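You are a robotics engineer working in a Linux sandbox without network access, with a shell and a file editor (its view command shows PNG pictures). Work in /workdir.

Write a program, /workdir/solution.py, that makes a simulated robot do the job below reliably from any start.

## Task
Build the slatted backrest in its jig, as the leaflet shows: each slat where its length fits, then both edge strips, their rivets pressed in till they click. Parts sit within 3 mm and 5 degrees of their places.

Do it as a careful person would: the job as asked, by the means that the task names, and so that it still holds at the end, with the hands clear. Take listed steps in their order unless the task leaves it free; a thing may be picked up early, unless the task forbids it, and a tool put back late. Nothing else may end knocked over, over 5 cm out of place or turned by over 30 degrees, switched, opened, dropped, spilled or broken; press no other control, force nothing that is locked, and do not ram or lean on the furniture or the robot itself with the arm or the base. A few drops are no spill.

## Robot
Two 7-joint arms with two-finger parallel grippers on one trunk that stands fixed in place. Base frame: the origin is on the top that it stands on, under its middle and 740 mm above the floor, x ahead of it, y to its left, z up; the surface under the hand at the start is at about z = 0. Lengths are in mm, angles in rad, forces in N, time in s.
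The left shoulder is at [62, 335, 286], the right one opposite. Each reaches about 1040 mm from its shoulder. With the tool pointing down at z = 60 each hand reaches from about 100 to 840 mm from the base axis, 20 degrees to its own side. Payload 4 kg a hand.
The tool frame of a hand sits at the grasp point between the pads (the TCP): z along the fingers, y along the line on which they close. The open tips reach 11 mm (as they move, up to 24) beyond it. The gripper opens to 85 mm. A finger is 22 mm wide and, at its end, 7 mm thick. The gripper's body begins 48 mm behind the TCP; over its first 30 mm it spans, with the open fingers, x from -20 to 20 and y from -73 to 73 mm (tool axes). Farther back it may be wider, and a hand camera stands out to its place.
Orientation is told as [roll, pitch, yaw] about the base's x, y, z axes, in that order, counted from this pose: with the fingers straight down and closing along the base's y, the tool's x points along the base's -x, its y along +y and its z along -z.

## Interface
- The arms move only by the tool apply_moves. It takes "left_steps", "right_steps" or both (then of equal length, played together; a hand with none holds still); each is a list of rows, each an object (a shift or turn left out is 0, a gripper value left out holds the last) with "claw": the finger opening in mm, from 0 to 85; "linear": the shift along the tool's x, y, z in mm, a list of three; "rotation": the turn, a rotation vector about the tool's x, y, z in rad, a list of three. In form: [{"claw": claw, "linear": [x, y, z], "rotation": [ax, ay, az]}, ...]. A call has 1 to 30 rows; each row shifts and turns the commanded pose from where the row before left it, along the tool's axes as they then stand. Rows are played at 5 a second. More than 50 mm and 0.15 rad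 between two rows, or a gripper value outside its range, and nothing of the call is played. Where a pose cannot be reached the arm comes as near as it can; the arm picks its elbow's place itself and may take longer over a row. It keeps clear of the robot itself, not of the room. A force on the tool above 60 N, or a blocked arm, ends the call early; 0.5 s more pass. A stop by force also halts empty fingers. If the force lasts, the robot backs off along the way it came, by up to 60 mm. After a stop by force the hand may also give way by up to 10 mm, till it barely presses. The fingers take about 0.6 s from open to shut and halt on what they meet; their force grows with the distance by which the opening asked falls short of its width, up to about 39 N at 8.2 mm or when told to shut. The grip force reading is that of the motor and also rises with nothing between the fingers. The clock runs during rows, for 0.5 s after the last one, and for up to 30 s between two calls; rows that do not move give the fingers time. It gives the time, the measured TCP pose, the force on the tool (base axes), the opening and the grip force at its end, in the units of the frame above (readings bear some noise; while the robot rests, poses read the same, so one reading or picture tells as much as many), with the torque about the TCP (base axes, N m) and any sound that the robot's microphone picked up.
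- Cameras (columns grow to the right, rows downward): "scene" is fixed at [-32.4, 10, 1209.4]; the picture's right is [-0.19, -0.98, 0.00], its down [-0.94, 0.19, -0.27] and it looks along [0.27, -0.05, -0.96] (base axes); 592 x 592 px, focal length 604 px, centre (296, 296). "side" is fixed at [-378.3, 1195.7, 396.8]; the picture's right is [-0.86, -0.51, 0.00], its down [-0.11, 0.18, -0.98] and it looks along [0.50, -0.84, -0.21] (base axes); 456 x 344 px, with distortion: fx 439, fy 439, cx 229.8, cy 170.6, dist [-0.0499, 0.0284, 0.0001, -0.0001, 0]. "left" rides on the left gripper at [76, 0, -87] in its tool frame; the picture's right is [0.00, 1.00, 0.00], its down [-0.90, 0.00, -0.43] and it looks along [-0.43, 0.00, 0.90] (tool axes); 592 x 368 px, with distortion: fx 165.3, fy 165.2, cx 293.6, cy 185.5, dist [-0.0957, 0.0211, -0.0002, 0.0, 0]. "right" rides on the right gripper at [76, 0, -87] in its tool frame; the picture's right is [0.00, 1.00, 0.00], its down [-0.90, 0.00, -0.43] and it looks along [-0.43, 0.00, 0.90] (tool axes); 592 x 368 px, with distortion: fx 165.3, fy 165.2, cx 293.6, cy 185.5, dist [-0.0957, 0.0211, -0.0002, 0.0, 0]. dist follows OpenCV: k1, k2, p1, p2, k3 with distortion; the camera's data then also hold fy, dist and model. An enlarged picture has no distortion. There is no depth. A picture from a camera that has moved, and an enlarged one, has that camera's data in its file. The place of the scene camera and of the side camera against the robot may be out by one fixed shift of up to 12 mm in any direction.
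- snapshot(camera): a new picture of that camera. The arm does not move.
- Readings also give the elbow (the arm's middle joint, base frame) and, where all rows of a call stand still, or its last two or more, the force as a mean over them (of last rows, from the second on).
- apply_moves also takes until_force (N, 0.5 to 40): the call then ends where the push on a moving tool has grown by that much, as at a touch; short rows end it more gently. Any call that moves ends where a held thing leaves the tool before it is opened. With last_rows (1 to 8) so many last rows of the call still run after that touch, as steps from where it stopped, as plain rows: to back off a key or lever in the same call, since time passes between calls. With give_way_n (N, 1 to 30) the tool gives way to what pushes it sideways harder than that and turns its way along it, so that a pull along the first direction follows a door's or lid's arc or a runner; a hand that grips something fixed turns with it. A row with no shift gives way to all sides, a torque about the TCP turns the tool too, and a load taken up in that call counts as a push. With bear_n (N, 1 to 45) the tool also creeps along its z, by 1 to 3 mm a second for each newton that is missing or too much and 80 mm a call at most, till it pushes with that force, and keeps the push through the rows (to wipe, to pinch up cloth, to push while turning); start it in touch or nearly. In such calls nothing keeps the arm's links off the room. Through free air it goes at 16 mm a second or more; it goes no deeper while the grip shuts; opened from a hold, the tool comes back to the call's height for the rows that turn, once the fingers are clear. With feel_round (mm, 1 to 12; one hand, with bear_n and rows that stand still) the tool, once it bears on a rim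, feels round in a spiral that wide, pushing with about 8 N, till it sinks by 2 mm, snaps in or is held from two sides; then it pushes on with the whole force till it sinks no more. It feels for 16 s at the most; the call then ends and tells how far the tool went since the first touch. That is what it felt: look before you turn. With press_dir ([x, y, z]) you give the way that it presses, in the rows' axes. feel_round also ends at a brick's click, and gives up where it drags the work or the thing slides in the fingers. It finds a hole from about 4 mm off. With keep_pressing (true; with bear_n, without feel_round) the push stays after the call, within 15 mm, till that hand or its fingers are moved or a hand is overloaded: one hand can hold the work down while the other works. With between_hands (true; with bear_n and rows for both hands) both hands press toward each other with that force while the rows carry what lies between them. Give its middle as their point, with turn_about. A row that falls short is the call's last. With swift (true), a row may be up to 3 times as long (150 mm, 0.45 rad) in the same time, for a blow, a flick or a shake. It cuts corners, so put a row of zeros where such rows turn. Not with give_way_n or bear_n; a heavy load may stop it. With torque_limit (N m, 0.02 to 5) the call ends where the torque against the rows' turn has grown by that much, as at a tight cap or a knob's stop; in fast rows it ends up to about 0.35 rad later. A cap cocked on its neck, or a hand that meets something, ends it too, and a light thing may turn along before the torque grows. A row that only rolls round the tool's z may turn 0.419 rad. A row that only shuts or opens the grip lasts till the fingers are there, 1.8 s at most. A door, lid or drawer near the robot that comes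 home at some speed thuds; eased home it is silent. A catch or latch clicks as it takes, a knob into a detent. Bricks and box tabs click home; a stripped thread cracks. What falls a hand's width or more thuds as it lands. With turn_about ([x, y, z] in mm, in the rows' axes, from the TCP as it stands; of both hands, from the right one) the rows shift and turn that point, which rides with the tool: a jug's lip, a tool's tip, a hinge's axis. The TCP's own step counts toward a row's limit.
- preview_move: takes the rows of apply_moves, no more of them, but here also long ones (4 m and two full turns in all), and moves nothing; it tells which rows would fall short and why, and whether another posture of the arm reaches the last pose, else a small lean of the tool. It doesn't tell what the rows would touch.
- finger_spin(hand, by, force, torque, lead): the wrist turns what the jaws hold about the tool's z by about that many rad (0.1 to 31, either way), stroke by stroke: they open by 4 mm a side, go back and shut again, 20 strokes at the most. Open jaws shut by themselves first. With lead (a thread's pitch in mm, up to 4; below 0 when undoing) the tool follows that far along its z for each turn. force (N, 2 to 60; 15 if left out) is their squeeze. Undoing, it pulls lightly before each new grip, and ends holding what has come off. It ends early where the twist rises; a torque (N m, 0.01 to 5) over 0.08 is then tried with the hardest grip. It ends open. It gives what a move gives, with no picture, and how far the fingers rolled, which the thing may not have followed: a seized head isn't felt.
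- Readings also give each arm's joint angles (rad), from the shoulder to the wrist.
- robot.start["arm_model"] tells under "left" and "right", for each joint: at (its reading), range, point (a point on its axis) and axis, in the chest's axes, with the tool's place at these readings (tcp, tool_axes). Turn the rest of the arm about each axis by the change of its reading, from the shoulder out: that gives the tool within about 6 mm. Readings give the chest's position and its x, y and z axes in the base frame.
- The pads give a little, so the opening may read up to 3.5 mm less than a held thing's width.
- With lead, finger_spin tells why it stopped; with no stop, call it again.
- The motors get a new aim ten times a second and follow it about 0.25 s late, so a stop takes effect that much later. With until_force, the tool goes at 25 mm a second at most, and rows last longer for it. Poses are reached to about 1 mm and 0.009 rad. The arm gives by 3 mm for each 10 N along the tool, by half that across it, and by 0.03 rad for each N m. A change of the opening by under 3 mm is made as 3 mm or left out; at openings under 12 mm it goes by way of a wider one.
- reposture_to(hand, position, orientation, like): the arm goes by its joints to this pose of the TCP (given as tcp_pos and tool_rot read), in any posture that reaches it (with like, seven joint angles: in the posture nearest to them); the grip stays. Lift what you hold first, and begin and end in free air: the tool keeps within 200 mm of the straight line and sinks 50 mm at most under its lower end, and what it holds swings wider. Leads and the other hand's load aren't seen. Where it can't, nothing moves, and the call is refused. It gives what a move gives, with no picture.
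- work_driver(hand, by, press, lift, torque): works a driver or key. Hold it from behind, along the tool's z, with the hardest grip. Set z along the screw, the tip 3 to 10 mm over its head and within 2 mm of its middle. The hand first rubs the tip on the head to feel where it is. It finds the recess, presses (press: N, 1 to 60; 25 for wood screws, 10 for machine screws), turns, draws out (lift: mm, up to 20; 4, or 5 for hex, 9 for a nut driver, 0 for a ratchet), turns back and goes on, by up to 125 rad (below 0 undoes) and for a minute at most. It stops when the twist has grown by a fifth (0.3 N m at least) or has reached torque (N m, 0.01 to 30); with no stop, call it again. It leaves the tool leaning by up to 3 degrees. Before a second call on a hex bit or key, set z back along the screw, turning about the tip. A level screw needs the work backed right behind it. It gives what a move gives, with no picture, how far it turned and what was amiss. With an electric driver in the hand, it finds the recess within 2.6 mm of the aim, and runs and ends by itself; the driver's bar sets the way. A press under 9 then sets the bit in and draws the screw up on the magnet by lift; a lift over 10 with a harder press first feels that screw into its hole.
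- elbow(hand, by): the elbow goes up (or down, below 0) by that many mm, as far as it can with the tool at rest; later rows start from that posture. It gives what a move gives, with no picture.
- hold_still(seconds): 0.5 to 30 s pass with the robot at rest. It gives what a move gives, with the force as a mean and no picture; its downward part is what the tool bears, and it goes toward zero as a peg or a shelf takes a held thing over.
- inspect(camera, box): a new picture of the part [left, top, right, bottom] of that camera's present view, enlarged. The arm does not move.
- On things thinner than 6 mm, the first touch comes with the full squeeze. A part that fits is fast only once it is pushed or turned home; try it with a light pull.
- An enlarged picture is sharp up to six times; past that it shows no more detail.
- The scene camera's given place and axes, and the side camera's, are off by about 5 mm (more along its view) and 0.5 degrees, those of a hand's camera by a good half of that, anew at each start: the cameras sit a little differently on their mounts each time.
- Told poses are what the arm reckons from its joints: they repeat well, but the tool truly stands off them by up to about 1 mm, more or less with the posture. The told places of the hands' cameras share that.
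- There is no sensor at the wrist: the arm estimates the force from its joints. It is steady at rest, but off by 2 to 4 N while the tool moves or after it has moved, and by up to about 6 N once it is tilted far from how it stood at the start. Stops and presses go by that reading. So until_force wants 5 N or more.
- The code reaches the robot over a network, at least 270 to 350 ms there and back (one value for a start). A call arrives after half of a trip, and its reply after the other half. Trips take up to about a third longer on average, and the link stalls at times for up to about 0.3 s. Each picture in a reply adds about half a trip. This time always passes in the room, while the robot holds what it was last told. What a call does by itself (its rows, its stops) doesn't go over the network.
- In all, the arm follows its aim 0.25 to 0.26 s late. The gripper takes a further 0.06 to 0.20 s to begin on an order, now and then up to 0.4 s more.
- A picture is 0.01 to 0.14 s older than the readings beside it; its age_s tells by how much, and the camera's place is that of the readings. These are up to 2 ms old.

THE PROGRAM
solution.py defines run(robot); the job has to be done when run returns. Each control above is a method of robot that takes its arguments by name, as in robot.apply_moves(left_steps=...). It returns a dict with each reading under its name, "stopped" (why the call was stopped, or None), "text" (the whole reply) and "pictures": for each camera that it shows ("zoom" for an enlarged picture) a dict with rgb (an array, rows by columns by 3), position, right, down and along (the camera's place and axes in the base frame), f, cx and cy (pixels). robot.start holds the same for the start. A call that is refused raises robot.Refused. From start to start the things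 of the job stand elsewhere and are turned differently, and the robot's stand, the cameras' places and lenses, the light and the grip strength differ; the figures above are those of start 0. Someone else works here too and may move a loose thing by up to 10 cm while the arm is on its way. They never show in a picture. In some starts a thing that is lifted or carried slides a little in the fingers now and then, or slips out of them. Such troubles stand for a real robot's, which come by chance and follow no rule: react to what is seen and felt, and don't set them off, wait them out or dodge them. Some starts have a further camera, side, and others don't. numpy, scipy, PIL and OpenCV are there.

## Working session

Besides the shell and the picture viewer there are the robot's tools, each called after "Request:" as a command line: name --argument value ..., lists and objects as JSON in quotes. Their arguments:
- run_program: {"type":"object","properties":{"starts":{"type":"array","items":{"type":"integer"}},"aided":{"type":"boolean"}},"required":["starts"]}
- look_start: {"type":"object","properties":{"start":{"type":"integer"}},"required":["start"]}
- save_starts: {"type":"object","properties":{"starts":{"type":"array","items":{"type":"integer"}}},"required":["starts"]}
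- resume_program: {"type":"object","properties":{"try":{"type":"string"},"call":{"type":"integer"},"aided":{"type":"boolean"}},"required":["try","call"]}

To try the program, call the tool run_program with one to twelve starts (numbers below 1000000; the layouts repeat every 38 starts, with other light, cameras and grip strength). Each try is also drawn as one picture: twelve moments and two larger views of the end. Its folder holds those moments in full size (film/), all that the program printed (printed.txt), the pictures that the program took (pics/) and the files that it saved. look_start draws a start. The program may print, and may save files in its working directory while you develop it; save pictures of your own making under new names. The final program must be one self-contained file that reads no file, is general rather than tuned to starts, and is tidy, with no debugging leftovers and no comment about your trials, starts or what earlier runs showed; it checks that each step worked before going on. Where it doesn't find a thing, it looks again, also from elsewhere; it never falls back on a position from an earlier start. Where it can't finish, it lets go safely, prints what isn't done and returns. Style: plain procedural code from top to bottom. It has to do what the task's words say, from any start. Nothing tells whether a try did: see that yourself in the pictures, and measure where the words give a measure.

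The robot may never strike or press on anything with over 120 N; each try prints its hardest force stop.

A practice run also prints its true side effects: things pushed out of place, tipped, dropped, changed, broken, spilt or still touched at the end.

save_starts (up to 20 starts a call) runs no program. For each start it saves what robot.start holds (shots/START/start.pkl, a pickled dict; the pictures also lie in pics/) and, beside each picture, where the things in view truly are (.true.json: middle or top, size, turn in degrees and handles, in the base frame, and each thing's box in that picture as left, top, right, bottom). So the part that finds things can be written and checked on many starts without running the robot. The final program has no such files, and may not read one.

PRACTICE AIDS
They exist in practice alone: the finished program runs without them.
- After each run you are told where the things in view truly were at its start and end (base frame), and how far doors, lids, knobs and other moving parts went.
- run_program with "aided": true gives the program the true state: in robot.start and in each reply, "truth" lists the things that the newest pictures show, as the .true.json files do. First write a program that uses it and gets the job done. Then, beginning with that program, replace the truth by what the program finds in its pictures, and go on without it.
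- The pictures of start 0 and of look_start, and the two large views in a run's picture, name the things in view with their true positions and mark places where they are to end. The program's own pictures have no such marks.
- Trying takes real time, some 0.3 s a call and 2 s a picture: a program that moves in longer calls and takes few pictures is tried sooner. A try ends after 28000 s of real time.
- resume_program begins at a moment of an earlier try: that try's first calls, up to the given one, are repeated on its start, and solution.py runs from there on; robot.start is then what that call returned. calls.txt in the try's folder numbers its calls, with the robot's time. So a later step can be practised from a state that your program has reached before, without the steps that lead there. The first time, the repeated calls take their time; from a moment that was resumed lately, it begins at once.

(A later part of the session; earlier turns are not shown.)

```bash
cd /workdir; cat src/f_seats.py src/z_run.py
```

```text
# -------------------------------------------------------------------------------- slats and strips

def list_seats():
    """The seats of the slats, the strips and the rivets, each with its part's pose in the frame."""
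    def seat(name, shape, local):
        return SimpleNamespace(name=name, shape=shape, local=local, pose=job.frame @ local, clicked=False)

    slats = [seat(f"slat {k + 1}", SLATS[k], pose((POCKET_PITCH * (3 - k), 0, -POCKET_DEPTH), np.pi / 2)) for k in range(7)]
    strips = [seat(f"strip {k + 1}", STRIP, pose((first + second) / 2, heading_of(first - second)))
              for k, (first, second) in enumerate((HOLES[:2], HOLES[2:]))]
    rivets = [seat(f"rivet {k + 1}", RIVET, pose(hole + (STRIP_THICK + HEAD_THICK / 2) * UP, 0, np.pi / 2))
              for k, hole in enumerate(HOLES)]
    return slats, strips, rivets


def sight_bar(hand, shape, guess, goal):
    """Measure a bar and the frame in close pictures of the bar's ends and of those of its goal."""
    pictures = [photograph(hand, np.vstack([bar_end(shape, where, side) for where in (guess, job.frame @ goal)]))
                for side in (-1, 1)]
    roll = 0.02 if job.arm[hand].load is None else 0.002  # A part may slide between the pads, but not roll.
    bar = locate(pictures, shape, guess, (2, 1, 1.5, roll, 0.02, 0.01), 3)
    if bar.share < 0.72 or bar.best_end < 0.7:
        wide = photograph(hand, apply(guess, shape.points))
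        rough = locate([wide], shape, guess, (8, 2, 4, roll, 0.1, 0.02), 14)
        bar = max(bar, locate(pictures, shape, rough.pose, (2, 1, 1.5, roll, 0.02, 0.01), 3), key=quality)
    if bar.share < 0.5:
        raise Setback("the part is not seen where it should be")
    return bar.pose, sight_frame(pictures, job.placed + [bar])


def misfit(shape, where, goal):
    """How far a bar's ends lie from those of its goal, at the most: sideways or along, and above them."""
    ends = box((-shape.length / 2, shape.length / 2), [0], [0])
    errors = apply(where, ends) - apply(goal, ends[::int(np.sign(where[:3, 0] @ goal[:3, 0]) or 1)])
    return abs(errors[:, :2]).max(), errors[:, 2].max()


def is_seated(seat, where):
    """Whether a part with some pose in the frame lies in a seat; a rivet may still stand proud."""
    if seat.shape is RIVET:
        offset = (where - seat.local)[:3, 3]
        return norm(offset[:2]) < 4 and offset[2] < 11 and where[2, 0] < -0.93
    aside, above = misfit(seat.shape, where, seat.local)
    # A slat gets that low only in its pockets, while a strip lies freely within the rim.
    return where[2, 2] > 0.99 and (above < 4.5 and aside < 1.5 if seat.shape is STRIP else above < 2.8 and aside < 7)


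def line_up(hand, goal):
    """Steer the bar in the hand straight above its goal; gives how far off it was, and its height above it."""
    arm = job.arm[hand]
    bar, frame = sight_bar(hand, arm.load.shape, arm.tool @ arm.load.pose, goal)
    arm.load.pose, height = inv(arm.tool) @ bar, (inv(frame) @ bar - goal)[2, 3]
    steer(hand, frame @ moved(goal, height * UP) @ inv(arm.load.pose))
    return misfit(arm.load.shape, inv(frame) @ bar, goal)[0], height


def lay_bar(hand, seat, goal):
    """Lower the bar in the hand into its seat, let go of it and check how it lies."""
    arm, shape = job.arm[hand], seat.shape
    _, height = line_up(hand, goal)
    lower(hand, height - (FRAME_RIM if shape is STRIP else POCKET_DEPTH) - 3)
    for shift in [(0, 0, 0), (0, 0, 0), *ring(0.9, 4)]:
        for _ in range(3):
            aside, height = line_up(hand, moved(goal, shift))
            if aside < 1.2:
                break
        above = arm.aim
        touch(hand, height + 5)
        bar, frame = sight_bar(hand, shape, arm.tool @ arm.load.pose, goal)
        arm.load.pose = inv(arm.tool) @ bar
        if is_seated(seat, inv(frame) @ bar):
            break
        slide(hand, moved(above, max(0, arm.aim[2, 3] + 4 - above[2, 3]) * UP))
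    else:
        job.missed_at = seat.pose[:3, 3]
        raise Setback("the part does not go into its seat")
    part = release(hand, 4 if shape is STRIP else 2.5)
    rise(hand, 15, 5)
    part.pose, frame = sight_bar(hand, shape, part.pose, goal)
    if not is_seated(seat, inv(frame) @ part.pose):
        raise Setback("the part does not lie in its seat")
    forget(part)


# ------------------------------------------------------------------------------------------ rivets

def sight_rivet(hand, seat):
    """Measure the rivet in the hand and its hole in one picture; gives the picture and the hole's middle."""
    arm = job.arm[hand]
    strip = min((thing for thing in job.placed if thing.shape is STRIP),
                key=lambda thing: norm(thing.pose[:3, 3] - seat.pose[:3, 3]))
    hole = apply(strip.pose, [np.sign(apply(inv(strip.pose), seat.pose[:3, 3])[0]) * STRIP_HOLE, 0, STRIP_THICK])
    guess = arm.tool @ arm.load.pose
    picture = photograph(hand, np.vstack([apply(guess, RIVET.points), hole + ring(15, 8)]))
    picture.open |= silhouette(picture, RIVET.pieces[1:], guess, 12)
    fits = []
    for slant in (0, 0.25, -0.25, 0.5, -0.5):
        slid = arm.tool @ pose(arm.load.pose[:3, 3], 0, slant) @ pose(-arm.load.pose[:3, 3]) @ arm.load.pose
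        fits.append(locate([picture], RIVET, slid, (1.5, 1.5, 1.5, 1e-6, 0.1, 0.1), 3))
        if fits[-1].share > 0.75:
            break
    rivet = max(fits, key=lambda fit: fit.share)
    if rivet.share < 0.5:
        raise Setback("the rivet does not sit in the fingers as it should")
    arm.load.pose = inv(arm.tool) @ rivet.pose
    seen = locate([picture], STRIP, strip.pose, (1.5, 1.5, 0.01, 0.002, 0.002, 0.005), 3, [rivet])
    return picture, apply(seen.pose @ inv(strip.pose), hole)


def insert_rivet(hand, seat):
    """Stand the rivet in the hand in its hole. A touch beside the hole shows where its tip truly is."""
    arm, tip = job.arm[hand], np.array([HEAD_THICK / 2 + SHANK, 0, 0])
    for height in (15, 6):
        _, hole = sight_rivet(hand, seat)
        rivet = arm.tool @ arm.load.pose
        beside = 7 * unit(arm.tool[:3, 1] * [1, 1, 0])
        beside *= np.sign(beside @ (job.frame[:3, 3] - hole))
        upright = nudge(np.r_[0, 0, 0, np.cross(rivet[:3, 0], -UP)])
        steer(hand, pose(hole + beside + height * UP) @ upright @ pose(-apply(rivet, tip)) @ arm.tool)
    if not touch(hand, 12):
        raise Setback("the rivet's tip does not find the strip")
    surface = arm.tool[2, 3]
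    for _ in range(4):
        picture, hole = sight_rivet(hand, seat)
        standing = ground_points(picture, project(picture, apply(arm.tool @ arm.load.pose, tip)), hole[2])[0]
        target = moved(arm.tool, hole - standing + 2.5 * UP)
        rise(hand, 2.5)
        steer(hand, target)
        touch(hand, 2.5 + 12)
        if surface - arm.tool[2, 3] > 4.5:
            break
    else:
        raise Setback("the rivet does not go into its hole")
    part = release(hand, 8)
    part.pose = pose(hole + 5.5 * UP, 0, np.pi / 2)
    slide(hand, moved(arm.aim, 10 * UP - 15 * arm.aim[:3, 2]), 6)
    lift_clear(hand)
    if fit_in_hole([photograph(hand, hole + ring(25, 4))], hole).share < 0.8:
        raise Setback("the rivet does not stand in its hole")
    forget(part)


def press_rivet(seat):
    """Push a rivet that stands in its hole home with the shut finger tips, till it clicks."""
    top = seat.pose[:3, 3] + (HEAD_THICK / 2 + DOME) * UP
    options = [SimpleNamespace(cost=4 * abs(lean), hand=hand, tool=tool_pose(top, heading, lean) @ pose((0, 0, -tip_reach(0))))
               for hand in job.calibrated for heading in np.arange(16) * np.pi / 8 for lean in (0, 0.18, -0.18, 0.36, -0.36)]
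    maps = obstacles(seat)
    job.attempt = push = cheapest(options, lambda option, allowed: pose_cost(option.hand, option.tool, 0, None, maps))
    if push is None:
        raise Setback("no hand reaches the rivet")
    hand, arm = push.hand, job.arm[push.hand]
    lift_clear(hand)
    set_fingers(hand, 0)
    travel(hand, hover_over(hand, push.tool, moving_cloud(hand, 0, None), maps.travel))
    clicks = job.clicks
    lower(hand, arm.tool[2, 3] - push.tool[2, 3] - 12)
    idle = note(job.robot.hold_still(seconds=0.5))[hand + "_contact_force"][2]
    touch(hand, 16)
    for _ in range(16):
        if job.clicks > clicks or arm.force[2] - idle > 49:
            break
        slide(hand, moved(arm.aim, -2.5 * UP), rest=1)
    slide(hand, moved(arm.aim, (arm.tool[2, 3] - arm.aim[2, 3] + 15) * UP), 6)
    if job.clicks == clicks:
        raise Setback("the rivet did not click")
    seat.clicked = True
# ---------------------------------------------------------------------------------------- the job

def begin(robot):
    """Raise both hands, map the table, find the frame, calibrate the cameras and list the parts."""
    vars(job).update(robot=robot, arm={hand: SimpleNamespace(load=None) for hand in HANDS}, camera={}, table_tone={},
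                     mount={hand: np.eye(4) for hand in HANDS}, calibrated=[], frame=None, jig={}, loose=[], placed=[],
                     attempt=None, setbacks=[], missed_at=None, blanks=[], spots=[], parking=False, clicks=0,
                     stands=list(SHOULDER.values()), table=np.zeros((MAP_SIZE[1] // 4, MAP_SIZE[0] // 4), np.uint8),
                     tops=TALL, gauged=[])
    note(robot.start)
    pictures = []
    for hand in HANDS:
        arm = job.arm[hand]
        arm.aim = arm.tool
        job.camera[hand] = inv(arm.tool) @ told_pose(robot.start["pictures"][hand])
        job.stands.append(arm.tool[:3, 3])
        rise(hand, max(0, 340 - arm.tool[2, 3]), 30)
        pictures.append(photograph(hand))
    map_room(pictures)
    job.frame = find_frame(pictures)
    pictures = []
    for x in (330, 440):
        pictures += scan_table(x, 427)
        job.frame = find_frame(pictures)
        if job.frame is not None:
            break
    else:
        raise Setback("the frame is nowhere to be seen")
    find_parts(pictures)
    map_room([])
    for hand in HANDS[::-1] * 2:
        if hand not in job.calibrated and norm((job.frame[:3, 3] - SHOULDER[hand])[:2]) < 720:
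            with contextlib.suppress(Setback):
                calibrate(hand)
    if not job.calibrated:
        raise Setback("no camera could be calibrated")
    job.loose = []
    find_parts(pictures)
    map_room([])


def fill_seat(seat):
    """Fetch a part for a seat. Put it in, or first lay it down where it can be gripped better."""
    seat.pose = job.frame @ seat.local
    thing = min(search(seat.shape), key=lambda thing: (thing.shape is not seat.shape,
                                                       norm(middle_of(thing) - seat.pose[:3, 3]) - 300 * thing.share))
    on_frame = norm((middle_of(thing) - job.frame[:3, 3])[:2]) < 150
    if not is_sure(thing) or (thing.shape is not RIVET and (thing.pose[2, 2] < 0.99 or on_frame)):
        thing = examine(thing)
    if thing.shape is not seat.shape:
        raise Setback("it is another slat")
    if is_seated(seat, inv(job.frame) @ thing.pose):
        forget(thing)
        job.placed.append(seat)
        return
    maps = obstacles(thing)
    grip = best_grip(thing, seating_grips(thing), maps, seat)
    if grip is None or grip.total > 6:
        grip = best_grip(thing, shifting_grips(thing), maps)
        if grip is None and all(norm(middle_of(thing) - place) > 60 for place in job.gauged):
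            job.gauged.append(middle_of(thing))
            gauge_obstacles(middle_of(thing))
            return
        if grip is None:
            thing.ends = 0.0
            job.blanks.append(middle_of(thing))
            raise Setback("no hand gets a grip on the part")
        take(thing, grip)
        set_down(grip.hand)
        return
    take(thing, grip)
    hand, load = grip.hand, job.arm[grip.hand].load
    job.attempt = seating = best_seating(hand, load, seat, maps)
    travel(hand, hover_over(hand, seating.tool, moving_cloud(hand, load.shape.width, load), maps.travel))
    if seat.shape is RIVET:
        insert_rivet(hand, seat)
    else:
        lay_bar(hand, seat, seating.goal)
    seat.pose = job.frame @ seat.local
    job.placed.append(seat)


def review(seats):
    """Look over bars that were put in their seats; those that are seen there no longer count as missing."""
    pictures = look_twice(apply(job.frame, ring(60, 4)), 300, apply(job.frame, frame_outline(-10, 0)))
    frame = sight_frame(pictures, job.placed)
    for seat in seats:
        fit = locate(pictures, seat.shape, frame @ seat.local, (2, 2, 2, 0.02, 0.01, 0.01), 3)
        aside, above = misfit(seat.shape, inv(frame) @ fit.pose, seat.local)
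        if fit.share < 0.5 or aside > 2.5 or above > 4:
            job.placed = [other for other in job.placed if other is not seat]
            job.missed_at = seat.pose[:3, 3]


def recover():
    """After a setback: remember the pose that failed, lay down what is held and lift the hands."""
    for hand in HANDS * 3:
        if job.attempt is not None:
            job.setbacks.append(job.attempt)
            job.attempt = None
        with contextlib.suppress(Setback):
            lift_clear(hand)
            if job.arm[hand].load is not None:
                set_down(hand)


def work_through(seats, is_done, step):
    """Repeat a step on the first seat that is not done, with a limited number of tries for each."""
    for seat in seats:
        trouble = "the part could not be gripped well"
        for _ in range(18):
            if is_done(seat):
                break
            job.attempt = None
            try:
                step(seat)
            except Setback as setback:
                trouble = setback
                recover()
        if not is_done(seat):
            raise Setback(f"{seat.name}: {trouble}")


def is_filled(seat):
    return any(thing is seat for thing in job.placed)


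def lay_all(seats):
    """Put bars in their seats, and go on only once they are all seen to lie there."""
    for _ in range(3):
        work_through(seats, is_filled, fill_seat)
        with contextlib.suppress(Setback):
            review(seats)
        if all(map(is_filled, seats)):
            job.loose = [thing for thing in job.loose if thing.shape.colour != seats[0].shape.colour]
            return
    raise Setback("the parts do not stay in their seats")


def stand_clear(hand):
    """Lay down on the spot what the hand may still hold, and raise it well above the work."""
    arm = job.arm[hand]
    with contextlib.suppress(Setback):
        if arm.load is not None:
            lower(hand, arm.tool[2, 3])
            release(hand, 8)
    lift_clear(hand)
    if arm.tool[2, 3] < 200:
        rise(hand, 80)


def run(robot):
    slats = strips = rivets = []
    try:
        begin(robot)
        slats, strips, rivets = list_seats()
        lay_all(slats)
        lay_all(strips)
        work_through(rivets, is_filled, fill_seat)
        job.loose = []
        work_through(rivets, lambda seat: seat.clicked, press_rivet)
        print("The backrest is built.")
    except (Setback, robot.Refused) as setback:
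        undone = [seat.name for seat in slats + strips if not is_filled(seat)] + [seat.name for seat in rivets if not seat.clicked]
        print(f"The backrest is not finished ({setback}). Not done: {', '.join(undone) or 'all of it'}.")
    for hand in HANDS:
        stand_clear(hand)
```

```bash
cd /workdir; ls dev; cat dev/hooks.py dev/off.py dev/ed.py dev/build.py dev/resume.py dev/l.sh; echo ------; cat dev/x6.py dev/x7.py dev/one.py; echo -----; cat dev/t3.py; cat /tmp/v9.py; ls; ls tries 2>/dev/null | tail -30
```

```text
_state.py
build.py
col.py
core0.py
ed.py
f.py
g.py
geo1.pkl
geo1.py
geo2.py
geo3.py
hooks.py
kin0.py
l.sh
layout.py
lib0.py
lib1.py
mont.py
off.py
one.py
r1.py
resume.py
t1.py
t2.py
t3.py
t4.py
t5.py
t6.py
t7.py
t8.py
t9.py
truth.py
v.py
vis0.py
x1.py
x2.py
x3.py
x4.py
x5.py
x6.py
x7.py
# ---- development hooks (not part of the final program)
import pickle as _pk, time as _time
np.set_printoptions(precision=2, suppress=True, linewidth=190)
_log = open('log.txt', 'a'); _n = [0]
def log(*a):
    print(*a, file=_log, flush=True)
def desc(T): return np.r_[T[:3, 3], np.degrees(Rotation.from_matrix(T[:3, :3]).as_euler('ZYX'))]
_develop = develop
def develop(hand, shot, tool, opening):
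    p = _develop(hand, shot, tool, opening); p.n = _n[0]; _n[0] += 1
    ok, jpg = cv2.imencode('.png', shot['rgb'][..., ::-1])
    _pk.dump(dict({k: v for k, v in shot.items() if k != 'rgb'}, png=jpg, hand=hand, tool=tool, opening=opening, mount=job.mount[hand],
                  tone=job.table_tone[hand], cal=hand in job.calibrated), open(f'p{p.n:03d}.pkl', 'wb'))
    return p
_note = note
def note(reply):
    _note(reply); job.now = reply.get('time_s', getattr(job, 'now', 0))
    extra = [l for l in reply.get('text', '').split('\n') if l and not l.startswith(('stops so far', 'left_', 'right_', 'chest', 'time', 'right joints', 'left joints', 'zoom'))]
    if extra and 'zoom' not in reply.get('pictures', {}): log('   reply', job.now, extra)
    return reply
def _wrap(name, after=None):
    f = globals()[name]
    def g(*a, **k):
        t = _time.process_time()
        try: r = f(*a, **k)
        except Setback as e:
            log('!!', name, 'Setback:', e, 'pic', _n[0], 't', job.now); raise
        if after: after(r, _time.process_time() - t, *a, **k)
        return r
    globals()[name] = g
def _name(sh): return 'rivet' if sh is RIVET else 'strip' if sh is STRIP else 'frame' if sh is FRAME else f'slat{[s is sh for s in SLATS].index(True)}'
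def _parts(r, t, *a, **k):
    for x in job.loose: log('  part', _name(x.shape), desc(x.pose), round(getattr(x, 'share', -1), 2), round(getattr(x, 'ends', -1), 2))
    _save()
def _save():
    cv2.imwrite('room.png', np.clip(np.maximum(height_map(0), 0)[::2, ::2] ** 0.5 * 12, 0, 255).astype(np.uint8))
    _pk.dump(dict(table=job.table, stands=job.stands, frame=job.frame, mount=job.mount, tone=job.table_tone, camera=job.camera, calibrated=job.calibrated,
                  loose=[(_name(x.shape), x.pose) for x in job.loose], placed=[(_name(x.shape), x.pose) for x in job.placed],
                  lens={h: {k: v for k, v in job.robot.start['pictures'][h].items()} for h in HANDS}), open(f'state{_n[0]:03d}.pkl', 'wb'))
_wrap('find_parts', _parts)
_wrap('find_frame', lambda r, t, *a: log('frame', None if r is None else desc(r), round(t, 1)))
_wrap('calibrate', lambda r, t, h: log('calibrated', h, desc(job.mount[h]), 'frame', desc(job.frame)))
_wrap('look', lambda r, t, *a, **k: log(' look', r.hand, 'pic', r.n, desc(r.tool), job.arm[r.hand].joints, 'cpu', round(t, 1), 't', job.now))
_wrap('plan', lambda r, t, h, *a: (r is None or len(r) > 1 or t > 1) and log('  plan', h, r and [desc(x[0]).round() for x in r], round(t, 1)))
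_wrap('travel')
def _fmt(o): return None if o is None else f"{o.hand} cost {o.cost:.1f}/{o.total:.1f} {desc(o.tool)} open {getattr(o,'opening',0):.0f}"
_locate = locate
def locate(pictures, shape, guess, spread, reach, hidden_by=()):
    r = _locate(pictures, shape, guess, spread, reach, hidden_by)
    _fits.append(([p.n for p in pictures], _name(shape), guess, r.pose, r.share, r.ends))
    if getattr(job, 'verbose', 0) and shape is not FRAME: log('    fit', _name(shape), 'pics', [p.n for p in pictures], desc(r.pose), 'moved', desc(inv(guess) @ r.pose), f'{r.share:.2f}/{r.ends:.2f}')
    return r
_fits = []
def _verbose(name, level):
    f = globals()[name]
    def g(*a, **k):
        old, job.verbose = getattr(job, 'verbose', 0), level
        try: return f(*a, **k)
        finally: job.verbose = old
    globals()[name] = g
for _f in ('review', 'look_again', 'sight_bar', 'sight_rivet', 'insert_rivet'): _verbose(_f, 1)
_wrap('examine', lambda r, t, x: log('examined', _name(r.shape), desc(r.pose), f'{r.share:.2f}/{r.ends:.2f}', 'cpu', round(t, 1)))
_wrap('take', lambda r, t, x, g: log('took', _name(x.shape), _fmt(g), 'width', job.arm[g.hand].opening, job.arm[g.hand].squeeze, 't', job.now))
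_wrap('set_down', lambda r, t, h: log('set down', _fmt(job.attempt), desc(job.loose[-1].pose), 'cpu', round(t, 1), 't', job.now))
_wrap('misfit', lambda r, t, sh, a, b: log('   misfit', np.array(r), desc(inv(b) @ a)))
_wrap('touch', lambda r, t, h, d: log('   touch', r, job.arm[h].tool[:3, 3], job.arm[h].force))
_wrap('press_rivet', lambda r, t, s: log('pressed', s.name, _fmt(job.attempt), 't', job.now))
_wrap('review', lambda r, t, s: log('reviewed', [x.name for x in s if not is_filled(x)]))
_wrap('sight_frame', lambda r, t, *a: log('   frame', desc(r), round(t, 1)))
_press = press_rivet
def press_rivet(seat):
    log('== press', seat.name, 'pic', _n[0], 'call', _calls[0], 't', job.now); _snap()
    try: _press(seat)
    except Setback as e:
        log('!!!!', seat.name, e); _events.append(f'press {seat.name}: {e}')
        if sum(e.startswith('press') for e in _events) > 5: raise _Abort()
        raise
_fill = fill_seat
def fill_seat(seat):
    if sum(e.startswith(seat.name) for e in _events) >= 7 or _calls[0] > 1300: raise _Abort()
    log('==', seat.name, 'pic', _n[0], 'call', _calls[0], 't', job.now); _snap()
    try: _fill(seat)
    except Setback as e:
        log('!!!!', seat.name, e, 'pic', _n[0], 't', job.now); _events.append(f'{seat.name}: {e}'); raise
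_events = []; _calls = [0]
class _Abort(Exception): pass
def _snap():
    _save(); _pk.dump(_fits, open('fits.pkl', 'wb'))
    d = {k: v for k, v in vars(job).items() if k not in ('robot', 'room', 'room_for_links', 'attempt', 'loose', 'placed', 'setbacks')}
    d.update(loose=[dict(vars(x), shape=_name(x.shape)) for x in job.loose], placed=[x.name for x in job.placed],
             setbacks=[SimpleNamespace(hand=x.hand, tool=x.tool) for x in job.setbacks], lens=job.robot.start['pictures'], n=_n[0])
    _pk.dump(d, open(f'job{_calls[0]:04d}.pkl', 'wb'))
class _Count:
    def __init__(s, r): s.__dict__['r'] = r
    def __getattr__(s, k):
        v = getattr(s.r, k)
        if k in ('start', 'Refused'): return v
        def g(*a, **kw):
            _calls[0] += 1
            try: return v(*a, **kw)
            except s.r.Refused as e: log('   refused', k, str(e)[:200]); raise
        return g
_run = run
def run(robot):
    t = _time.time()
    try: _run(_Count(robot))
    except _Abort: print('ABORTED')
    finally:
        _snap(); print('events', '; '.join(e.replace('the part ', '').replace(' out of the fingers', '')[:40] for e in _events), 'clicks', job.clicks, round(_time.time() - t), 's real', round(_time.process_time()), 'cpu')
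import pickle,sys,glob
for f in sorted(glob.glob('/workdir/src/?_*.py')): exec(compile(open(f).read(),f,'exec'))
np.set_printoptions(precision=2,suppress=True,linewidth=170)
job.mount={h:np.eye(4) for h in HANDS}; job.table_tone={}; job.calibrated=set()
def rundir(run): return (glob.glob(f'/workdir/runs/{run}')+glob.glob(f'/workdir/runs/{run}*'))[0]
def pic(run,n):
    p=pickle.load(open(f'{rundir(run)}/p{n:03d}.pkl','rb')); p['rgb']=cv2.imdecode(p['png'],1)[...,::-1]; h=p['hand']
    job.mount[h]=p['mount']; job.table_tone[h]=p['tone']
    (job.calibrated.add if p['cal'] else job.calibrated.discard)(h)
    r=develop(h,p,p['tool'],p['opening']); r.n=n; return r
def overlay(pic,items=(),hand=False):
    im=(255*(pic.rgb/255.)**0.7).astype(np.uint8).copy()
    if hand: cv2.drawContours(im,cv2.findContours(pic.open.copy(),cv2.RETR_LIST,cv2.CHAIN_APPROX_NONE)[0],-1,(255,255,0),1)
    for sh,T in items:
        _,uv,n,lip=visible_edges(pic,sh,view_of(pic)@T,pic.open)
        for (u,v),l in zip(uv,lip): cv2.circle(im,(int(u*16),int(v*16)),10,(255,0,255) if l else (255,0,0),-1,cv2.LINE_AA,4)
    cv2.putText(im,str(getattr(pic,'n','')),(4,18),0,0.6,(255,255,0),2)
    return im
def classes(pic):
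    c=pic.colours; return np.clip(sum(c[k][...,None]*np.array(v) for k,v in dict(table=(0,140,0),wood=(200,130,30),strip=(0,200,255),slat=(255,255,255),dark=(120,0,120)).items()),0,255).astype(np.uint8)
def show(L,n=3,name='a',k=1.0):
    H=max(x.shape[0] for x in L); W=max(x.shape[1] for x in L)
    L=[np.pad(x,((0,H-x.shape[0]),(0,W-x.shape[1]),(0,0))) for x in L]; n=min(n,len(L)); L=L+[L[0]*0]*(-len(L)%n)
    im=np.vstack([np.hstack(L[i:i+n]) for i in range(0,len(L),n)])
    if k!=1: im=cv2.resize(im,None,fx=k,fy=k,interpolation=cv2.INTER_AREA)
    cv2.imwrite(f'/workdir/view/{name}.png',im[...,::-1])
def desc(T): return np.r_[T[:3,3],np.degrees(Rotation.from_matrix(T[:3,:3]).as_euler('ZYX'))]
import re,json
def shape_named(n): return RIVET if n=='rivet' else STRIP if n=='strip' else SLATS[int(n[4])]
def name_of(sh): return 'rivet' if sh is RIVET else 'strip' if sh is STRIP else f'slat{[s is sh for s in SLATS].index(True)}'
def state(run,n=None):
    fs=sorted(glob.glob(rundir(run)+'/state*.pkl')); fs=[f for f in fs if n is None or int(f[-7:-4])<=n]
    d=pickle.load(open(fs[-1],'rb'))
    vars(job).update(table=d['table'],stands=d['stands'],frame=d['frame'],mount=d['mount'],table_tone=d['tone'],camera=d['camera'],calibrated=set(d['calibrated']),
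        loose=[SimpleNamespace(shape=shape_named(a),pose=b) for a,b in d['loose']],placed=[SimpleNamespace(shape=shape_named(a),pose=b) for a,b in d['placed']],setbacks=[],missed_at=None,parking=False)
    map_room([]); return d
def pics(run,ns,keep=True):
    m,c=dict(job.mount),set(job.calibrated); P=[pic(run,n) for n in ns]
    if keep: job.mount,job.calibrated=m,c
    return P
def survey_ns(run):
    t=open(rundir(run)+'/log.txt').read(); t=t[:t.index('  part')]; return [int(x) for x in re.findall(r'pic (\d+)',t)]
def truth(s):
    T={}
    for f in sorted(glob.glob(f'/workdir/shots/{s%38}/pics/*.true.json')):
        for t in json.load(open(f))['things']:
            if 'centre' in t: T[(t['name'],tuple(np.round(t['centre'])))]=t
    return list(T.values())
def load(run,call=None):
    fs=sorted(glob.glob(rundir(run)+'/job*.pkl')); fs=[f for f in fs if call is None or int(f[-8:-4])<=call]
    d=pickle.load(open(fs[-1],'rb')); job.tops=TALL; job.gauged=[]; vars(job).update(d); job.calibrated=set(d['calibrated']); job.attempt=None
    job.loose=[SimpleNamespace(**dict(x,shape=shape_named(x['shape']))) for x in d['loose']]
    seats=sum(list_seats(),[]); job.placed=[s for s in seats if s.name in d['placed']]; map_room([]); job.seats=seats
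    return d
def jigs(run):
    job.jig={}
    for h,v in re.findall(r'calibrated (\w+) .*frame \[(.*)\]',open(rundir(run)+'/log.txt').read()):
        v=np.array(v.split(),float); job.jig[h]=pose(v[:3],*np.radians(v[3:]))
def load_pic(run,n):
    fs=[f for f in sorted(glob.glob(rundir(run)+'/job*.pkl'))]; best=None
    for f in fs:
        if pickle.load(open(f,'rb'))['n']<=n: best=f
    d=load(run,int(best[-8:-4])); jigs(run); return d
import glob
def sub(old, new):
    hits=[f for f in sorted(glob.glob('/workdir/src/?_*.py')) if old in open(f).read()]
    assert len(hits)==1 and open(hits[0]).read().count(old)==1, (hits, old)
    t=open(hits[0]).read(); open(hits[0],'w').write(t.replace(old,new))
def redef(name, text):
    import re
    for f in sorted(glob.glob('/workdir/src/?_*.py')):
        t=open(f).read(); m=re.search(r'^def '+name+r'\(.*?(?=\n\n\n\S|\Z)',t,re.S|re.M)
        if m:
            new=t[:m.start()]+text.strip('\n')+t[m.end():]
            new=re.sub(r'\n{4,}','\n\n\n',new).rstrip('\n')+'\n'; open(f,'w').write(new); return
    raise KeyError(name)
import sys,glob
parts=sorted(glob.glob('/workdir/src/?_*.py'))
text='\n\n'.join(open(f).read() for f in parts)
for f in sys.argv[1:]: text+='\n\n'+open(f'/workdir/dev/{f}.py').read()
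compile(text,'solution.py','exec'); open('/workdir/solution.py','w').write(text); print(len(text.split('\n')),'lines')
# python dev/resume.py RUN CALL : writes dev/_state.py (job state for resume_program)
import pickle,sys,glob,zlib,base64,re,numpy as np
from scipy.spatial.transform import Rotation
run,call=sys.argv[1],int(sys.argv[2])
d=pickle.load(open(f'/workdir/runs/{run}/job{call:04d}.pkl','rb'))
d['lens']={h:dict(d['lens'][h],rgb=np.zeros(np.shape(d['lens'][h]['rgb']),np.uint8)) for h in ('left','right')}
if 'jig' not in d:
    d['jig']={}
    for h,v in re.findall(r'calibrated (\w+) .*frame \[(.*)\]',open(f'/workdir/runs/{run}/log.txt').read()):
        v=np.array(v.split(),float); T=np.eye(4); T[:3,:3]=Rotation.from_euler('ZYX',np.radians(v[3:])).as_matrix(); T[:3,3]=v[:3]; d['jig'][h]=T
d.setdefault('spots',[]); d.setdefault('tops',280.); d.setdefault('gauged',[]); d['call']=call
blob=base64.b85encode(zlib.compress(pickle.dumps(d,4))).decode()
open('/workdir/dev/_state.py','w').write(f'''
import zlib as _z, base64 as _b
_S = _pk.loads(_z.decompress(_b.b85decode({blob!r})))
def _shape(n): return RIVET if n == 'rivet' else STRIP if n == 'strip' else SLATS[int(n[4])]
_list_seats = list_seats
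def list_seats(): return _seats
def begin(robot):
    global _seats
    robot.start['pictures'] = _S['lens']; _n[0] = _S['n']; _calls[0] = _S['call']
    vars(job).update({{k: v for k, v in _S.items() if k not in ('lens', 'n', 'call')}}, robot=robot, attempt=None)
    job.loose = [SimpleNamespace(**dict(x, shape=_shape(x['shape']))) for x in _S['loose']]
    _seats = _list_seats(); job.placed = [s for s in sum(_seats, []) if s.name in _S['placed']]
    for s in _seats[2]: s.clicked = s.name in _S.get('clicked', ())
    map_room([]); note(robot.hold_still(seconds=0.5))
''')
print(len(blob), 'bytes; placed', d['placed'])
#!/bin/bash
# l.sh RUN FROM_PATTERN N : compact log
awk -v p="$2" '$0 ~ p {f=1} f' /workdir/runs/$1/log.txt | grep -v "${4:-^ look\|changed by as much\|^   frame}" | sed 's/moved \[[^]]*\]//; s/array//g; s/  */ /g' | cut -c1-170 | head -${3:-40}
------
def tip_over(thing):
    ahead = -unit(thing.pose[:3, 2] * [1, 1, 0])
    options = []
    for end, turn in itertools.product((-1, 1), (0, np.pi)):
        corner = apply(thing.pose, [end * (thing.shape.length / 2 - 7.5), 0, SLAT_THICK]) * [1, 1, 0] + (SLAT_WIDTH + 2) * UP
        tool = tool_pose(corner, heading_of(ahead) + turn) @ pose((0, 0, -tip_reach(0)))
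        options += [SimpleNamespace(cost=0, hand=hand, tool=tool) for hand in job.calibrated]
    maps = obstacles(thing)
    push = cheapest(options, lambda option, allowed: pose_cost(option.hand, option.tool, 0, None, maps))
    hand, arm = push.hand, job.arm[push.hand]
    lift_clear(hand); set_fingers(hand, 0)
    travel(hand, hover_over(hand, push.tool, moving_cloud(hand, 0, None), maps.travel))
    lower(hand, arm.tool[2, 3] - push.tool[2, 3] - 3)
    print('touch', touch(hand, 10), arm.tool[:3, 3], arm.aim[:3, 3], arm.force)
    start = arm.aim
    radius, first = np.hypot(SLAT_WIDTH, SLAT_THICK), -np.arctan2(SLAT_THICK, SLAT_WIDTH)
    for angle in first + np.linspace(0, np.pi / 2, 7)[1:]:
        r = slide(hand, moved(start, radius * ((np.sin(angle) - np.sin(first)) * ahead + (np.cos(angle) - np.cos(first)) * UP)), 1.5)
        print(round(np.degrees(angle - first)), arm.tool[:3, 3], arm.force, r['stopped']); photograph(hand, apply(arm.tool, ring(40, 4) + 24 * UP))
    lift_clear(hand)
def run(robot):
    begin(robot)
    thing = examine(search(SLATS[2])[0]); print(desc(thing.pose))
    tip_over(thing)
    forget(thing); job.missed_at = middle_of(thing); print(desc(search(SLATS[2])[0].pose))
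def run(robot):
    robot = _Count(robot)
    begin(robot)
    thing = search(STRIP)[0]; print(desc(thing.pose))
    ends = apply(thing.pose, box((-80, 80), [0], [0])); near = max(ends, key=lambda p: p[0])
    for k in range(8):
        goal = near + 300 * towards(k * np.pi / 4)
        try:
            p = look(near, 427, job.calibrated, lambda tool, eye: norm((eye - goal)[:2]) / 25, near + ring(260, 8))
            print(k, p.n, p.hand, p.told[:3, 3], desc(p.tool), job.now)
        except Setback as e: print(k, e)
    _snap()
_fill1 = fill_seat; _first = []
def fill_seat(seat):
    _first.append(seat.name)
    if seat.name != _first[0]: raise _Abort()
    _fill1(seat)
-----
exec(open('/workdir/dev/off.py').read())
L=[];M=[]
for run in sys.argv[1:]:
    s=int(run.split('start')[1]); state(run); P=pics(run,survey_ns(run)); job.loose=[]; job.placed=[]; find_parts(P); map_room([]); T=truth(s)
    out=[]
    for x in job.loose:
        c=middle_of(x); nm={'slat':'back slat','strip':'edge strip','dark':'push rivet'}[x.shape.colour]
        t=min((t for t in T if t['name']==nm),key=lambda t:norm(t['centre'][:2]-c[:2])); e=c-t['centre']
        if x.shape is RIVET: out.append(f'r{norm(e[:2]):.0f}' if norm(e[:2])<15 else f'GHOST{c[:2].round()}')
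        else: out.append(f"{name_of(x.shape)[-1]}({norm(e[:2]):.0f},{e[2]:.1f} {x.share:.2f}/{x.ends:.2f}{' UP?' if x.pose[2,2]<0.9 else ''}{' LEN' if abs(max(t['size'])-x.shape.length)>4 else ''})")
    print(run,' '.join(out))
    for t in T:
        if t['name']=='push rivet':
            p=nearest_pictures(P,np.array(t['centre']))[0]; u,v=project(p,np.array(t['centre'])).astype(int)
            mask=rivet_mask(p) if 'rivet_mask' in globals() else p.colours['dark']>0.5
            f=lambda im:cv2.resize(np.pad(im,((24,24),(24,24),(0,0)))[v:v+48,u:u+48],None,fx=3,fy=3,interpolation=cv2.INTER_NEAREST)
            L.append(np.vstack([f(p.rgb.astype(np.uint8)),f(np.where(mask[...,None]>0,np.uint8([255,0,255]),classes(p)//2))]))
    M.append(cv2.cvtColor(np.clip(np.maximum(height_map(0),0)[::4,::4]**0.5*12,0,255).astype(np.uint8).T[::-1,::-1],cv2.COLOR_GRAY2RGB))
show(L,12); show(M,3,'b')
exec(open('/workdir/dev/off.py').read())
import time
for run,ns,k in (('033_start48',(94,95),6),('033_start48',(96,97),6),('033_start48',range(108,114),6),('033_start54',(94,95),5),('033_start54',range(96,102),5),('033_start40',(68,69),4),('033_start40',(70,71),4),('033_start40',(82,83),4),('033_start40',(86,87),4),('033_start40',range(92,98),4)):
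    load_pic(run,ns[0]); P=pics(run,ns); known=[x for x in job.loose if is_sure(x) and x.shape is not SLATS[k] and norm(x.pose[:2,3]-[588,358])>20]
    t=time.time(); R=hunt(P,SLATS[k],known); print(run,ns,round(time.time()-t,1))
    for x in R[:3]: print('  ',round(x.score,3),desc(x.pose))
    f=fit_bar(P if len(P)<3 else nearest_pictures(P,R[0].pose[:3,3]),SLATS[k],[x.pose for x in R],known+job.placed); print('   fit',name_of(f.shape),desc(f.pose),round(f.share,2),round(f.ends,2))
dev
pics
runs
shots
solution.py
src
start0
view
```

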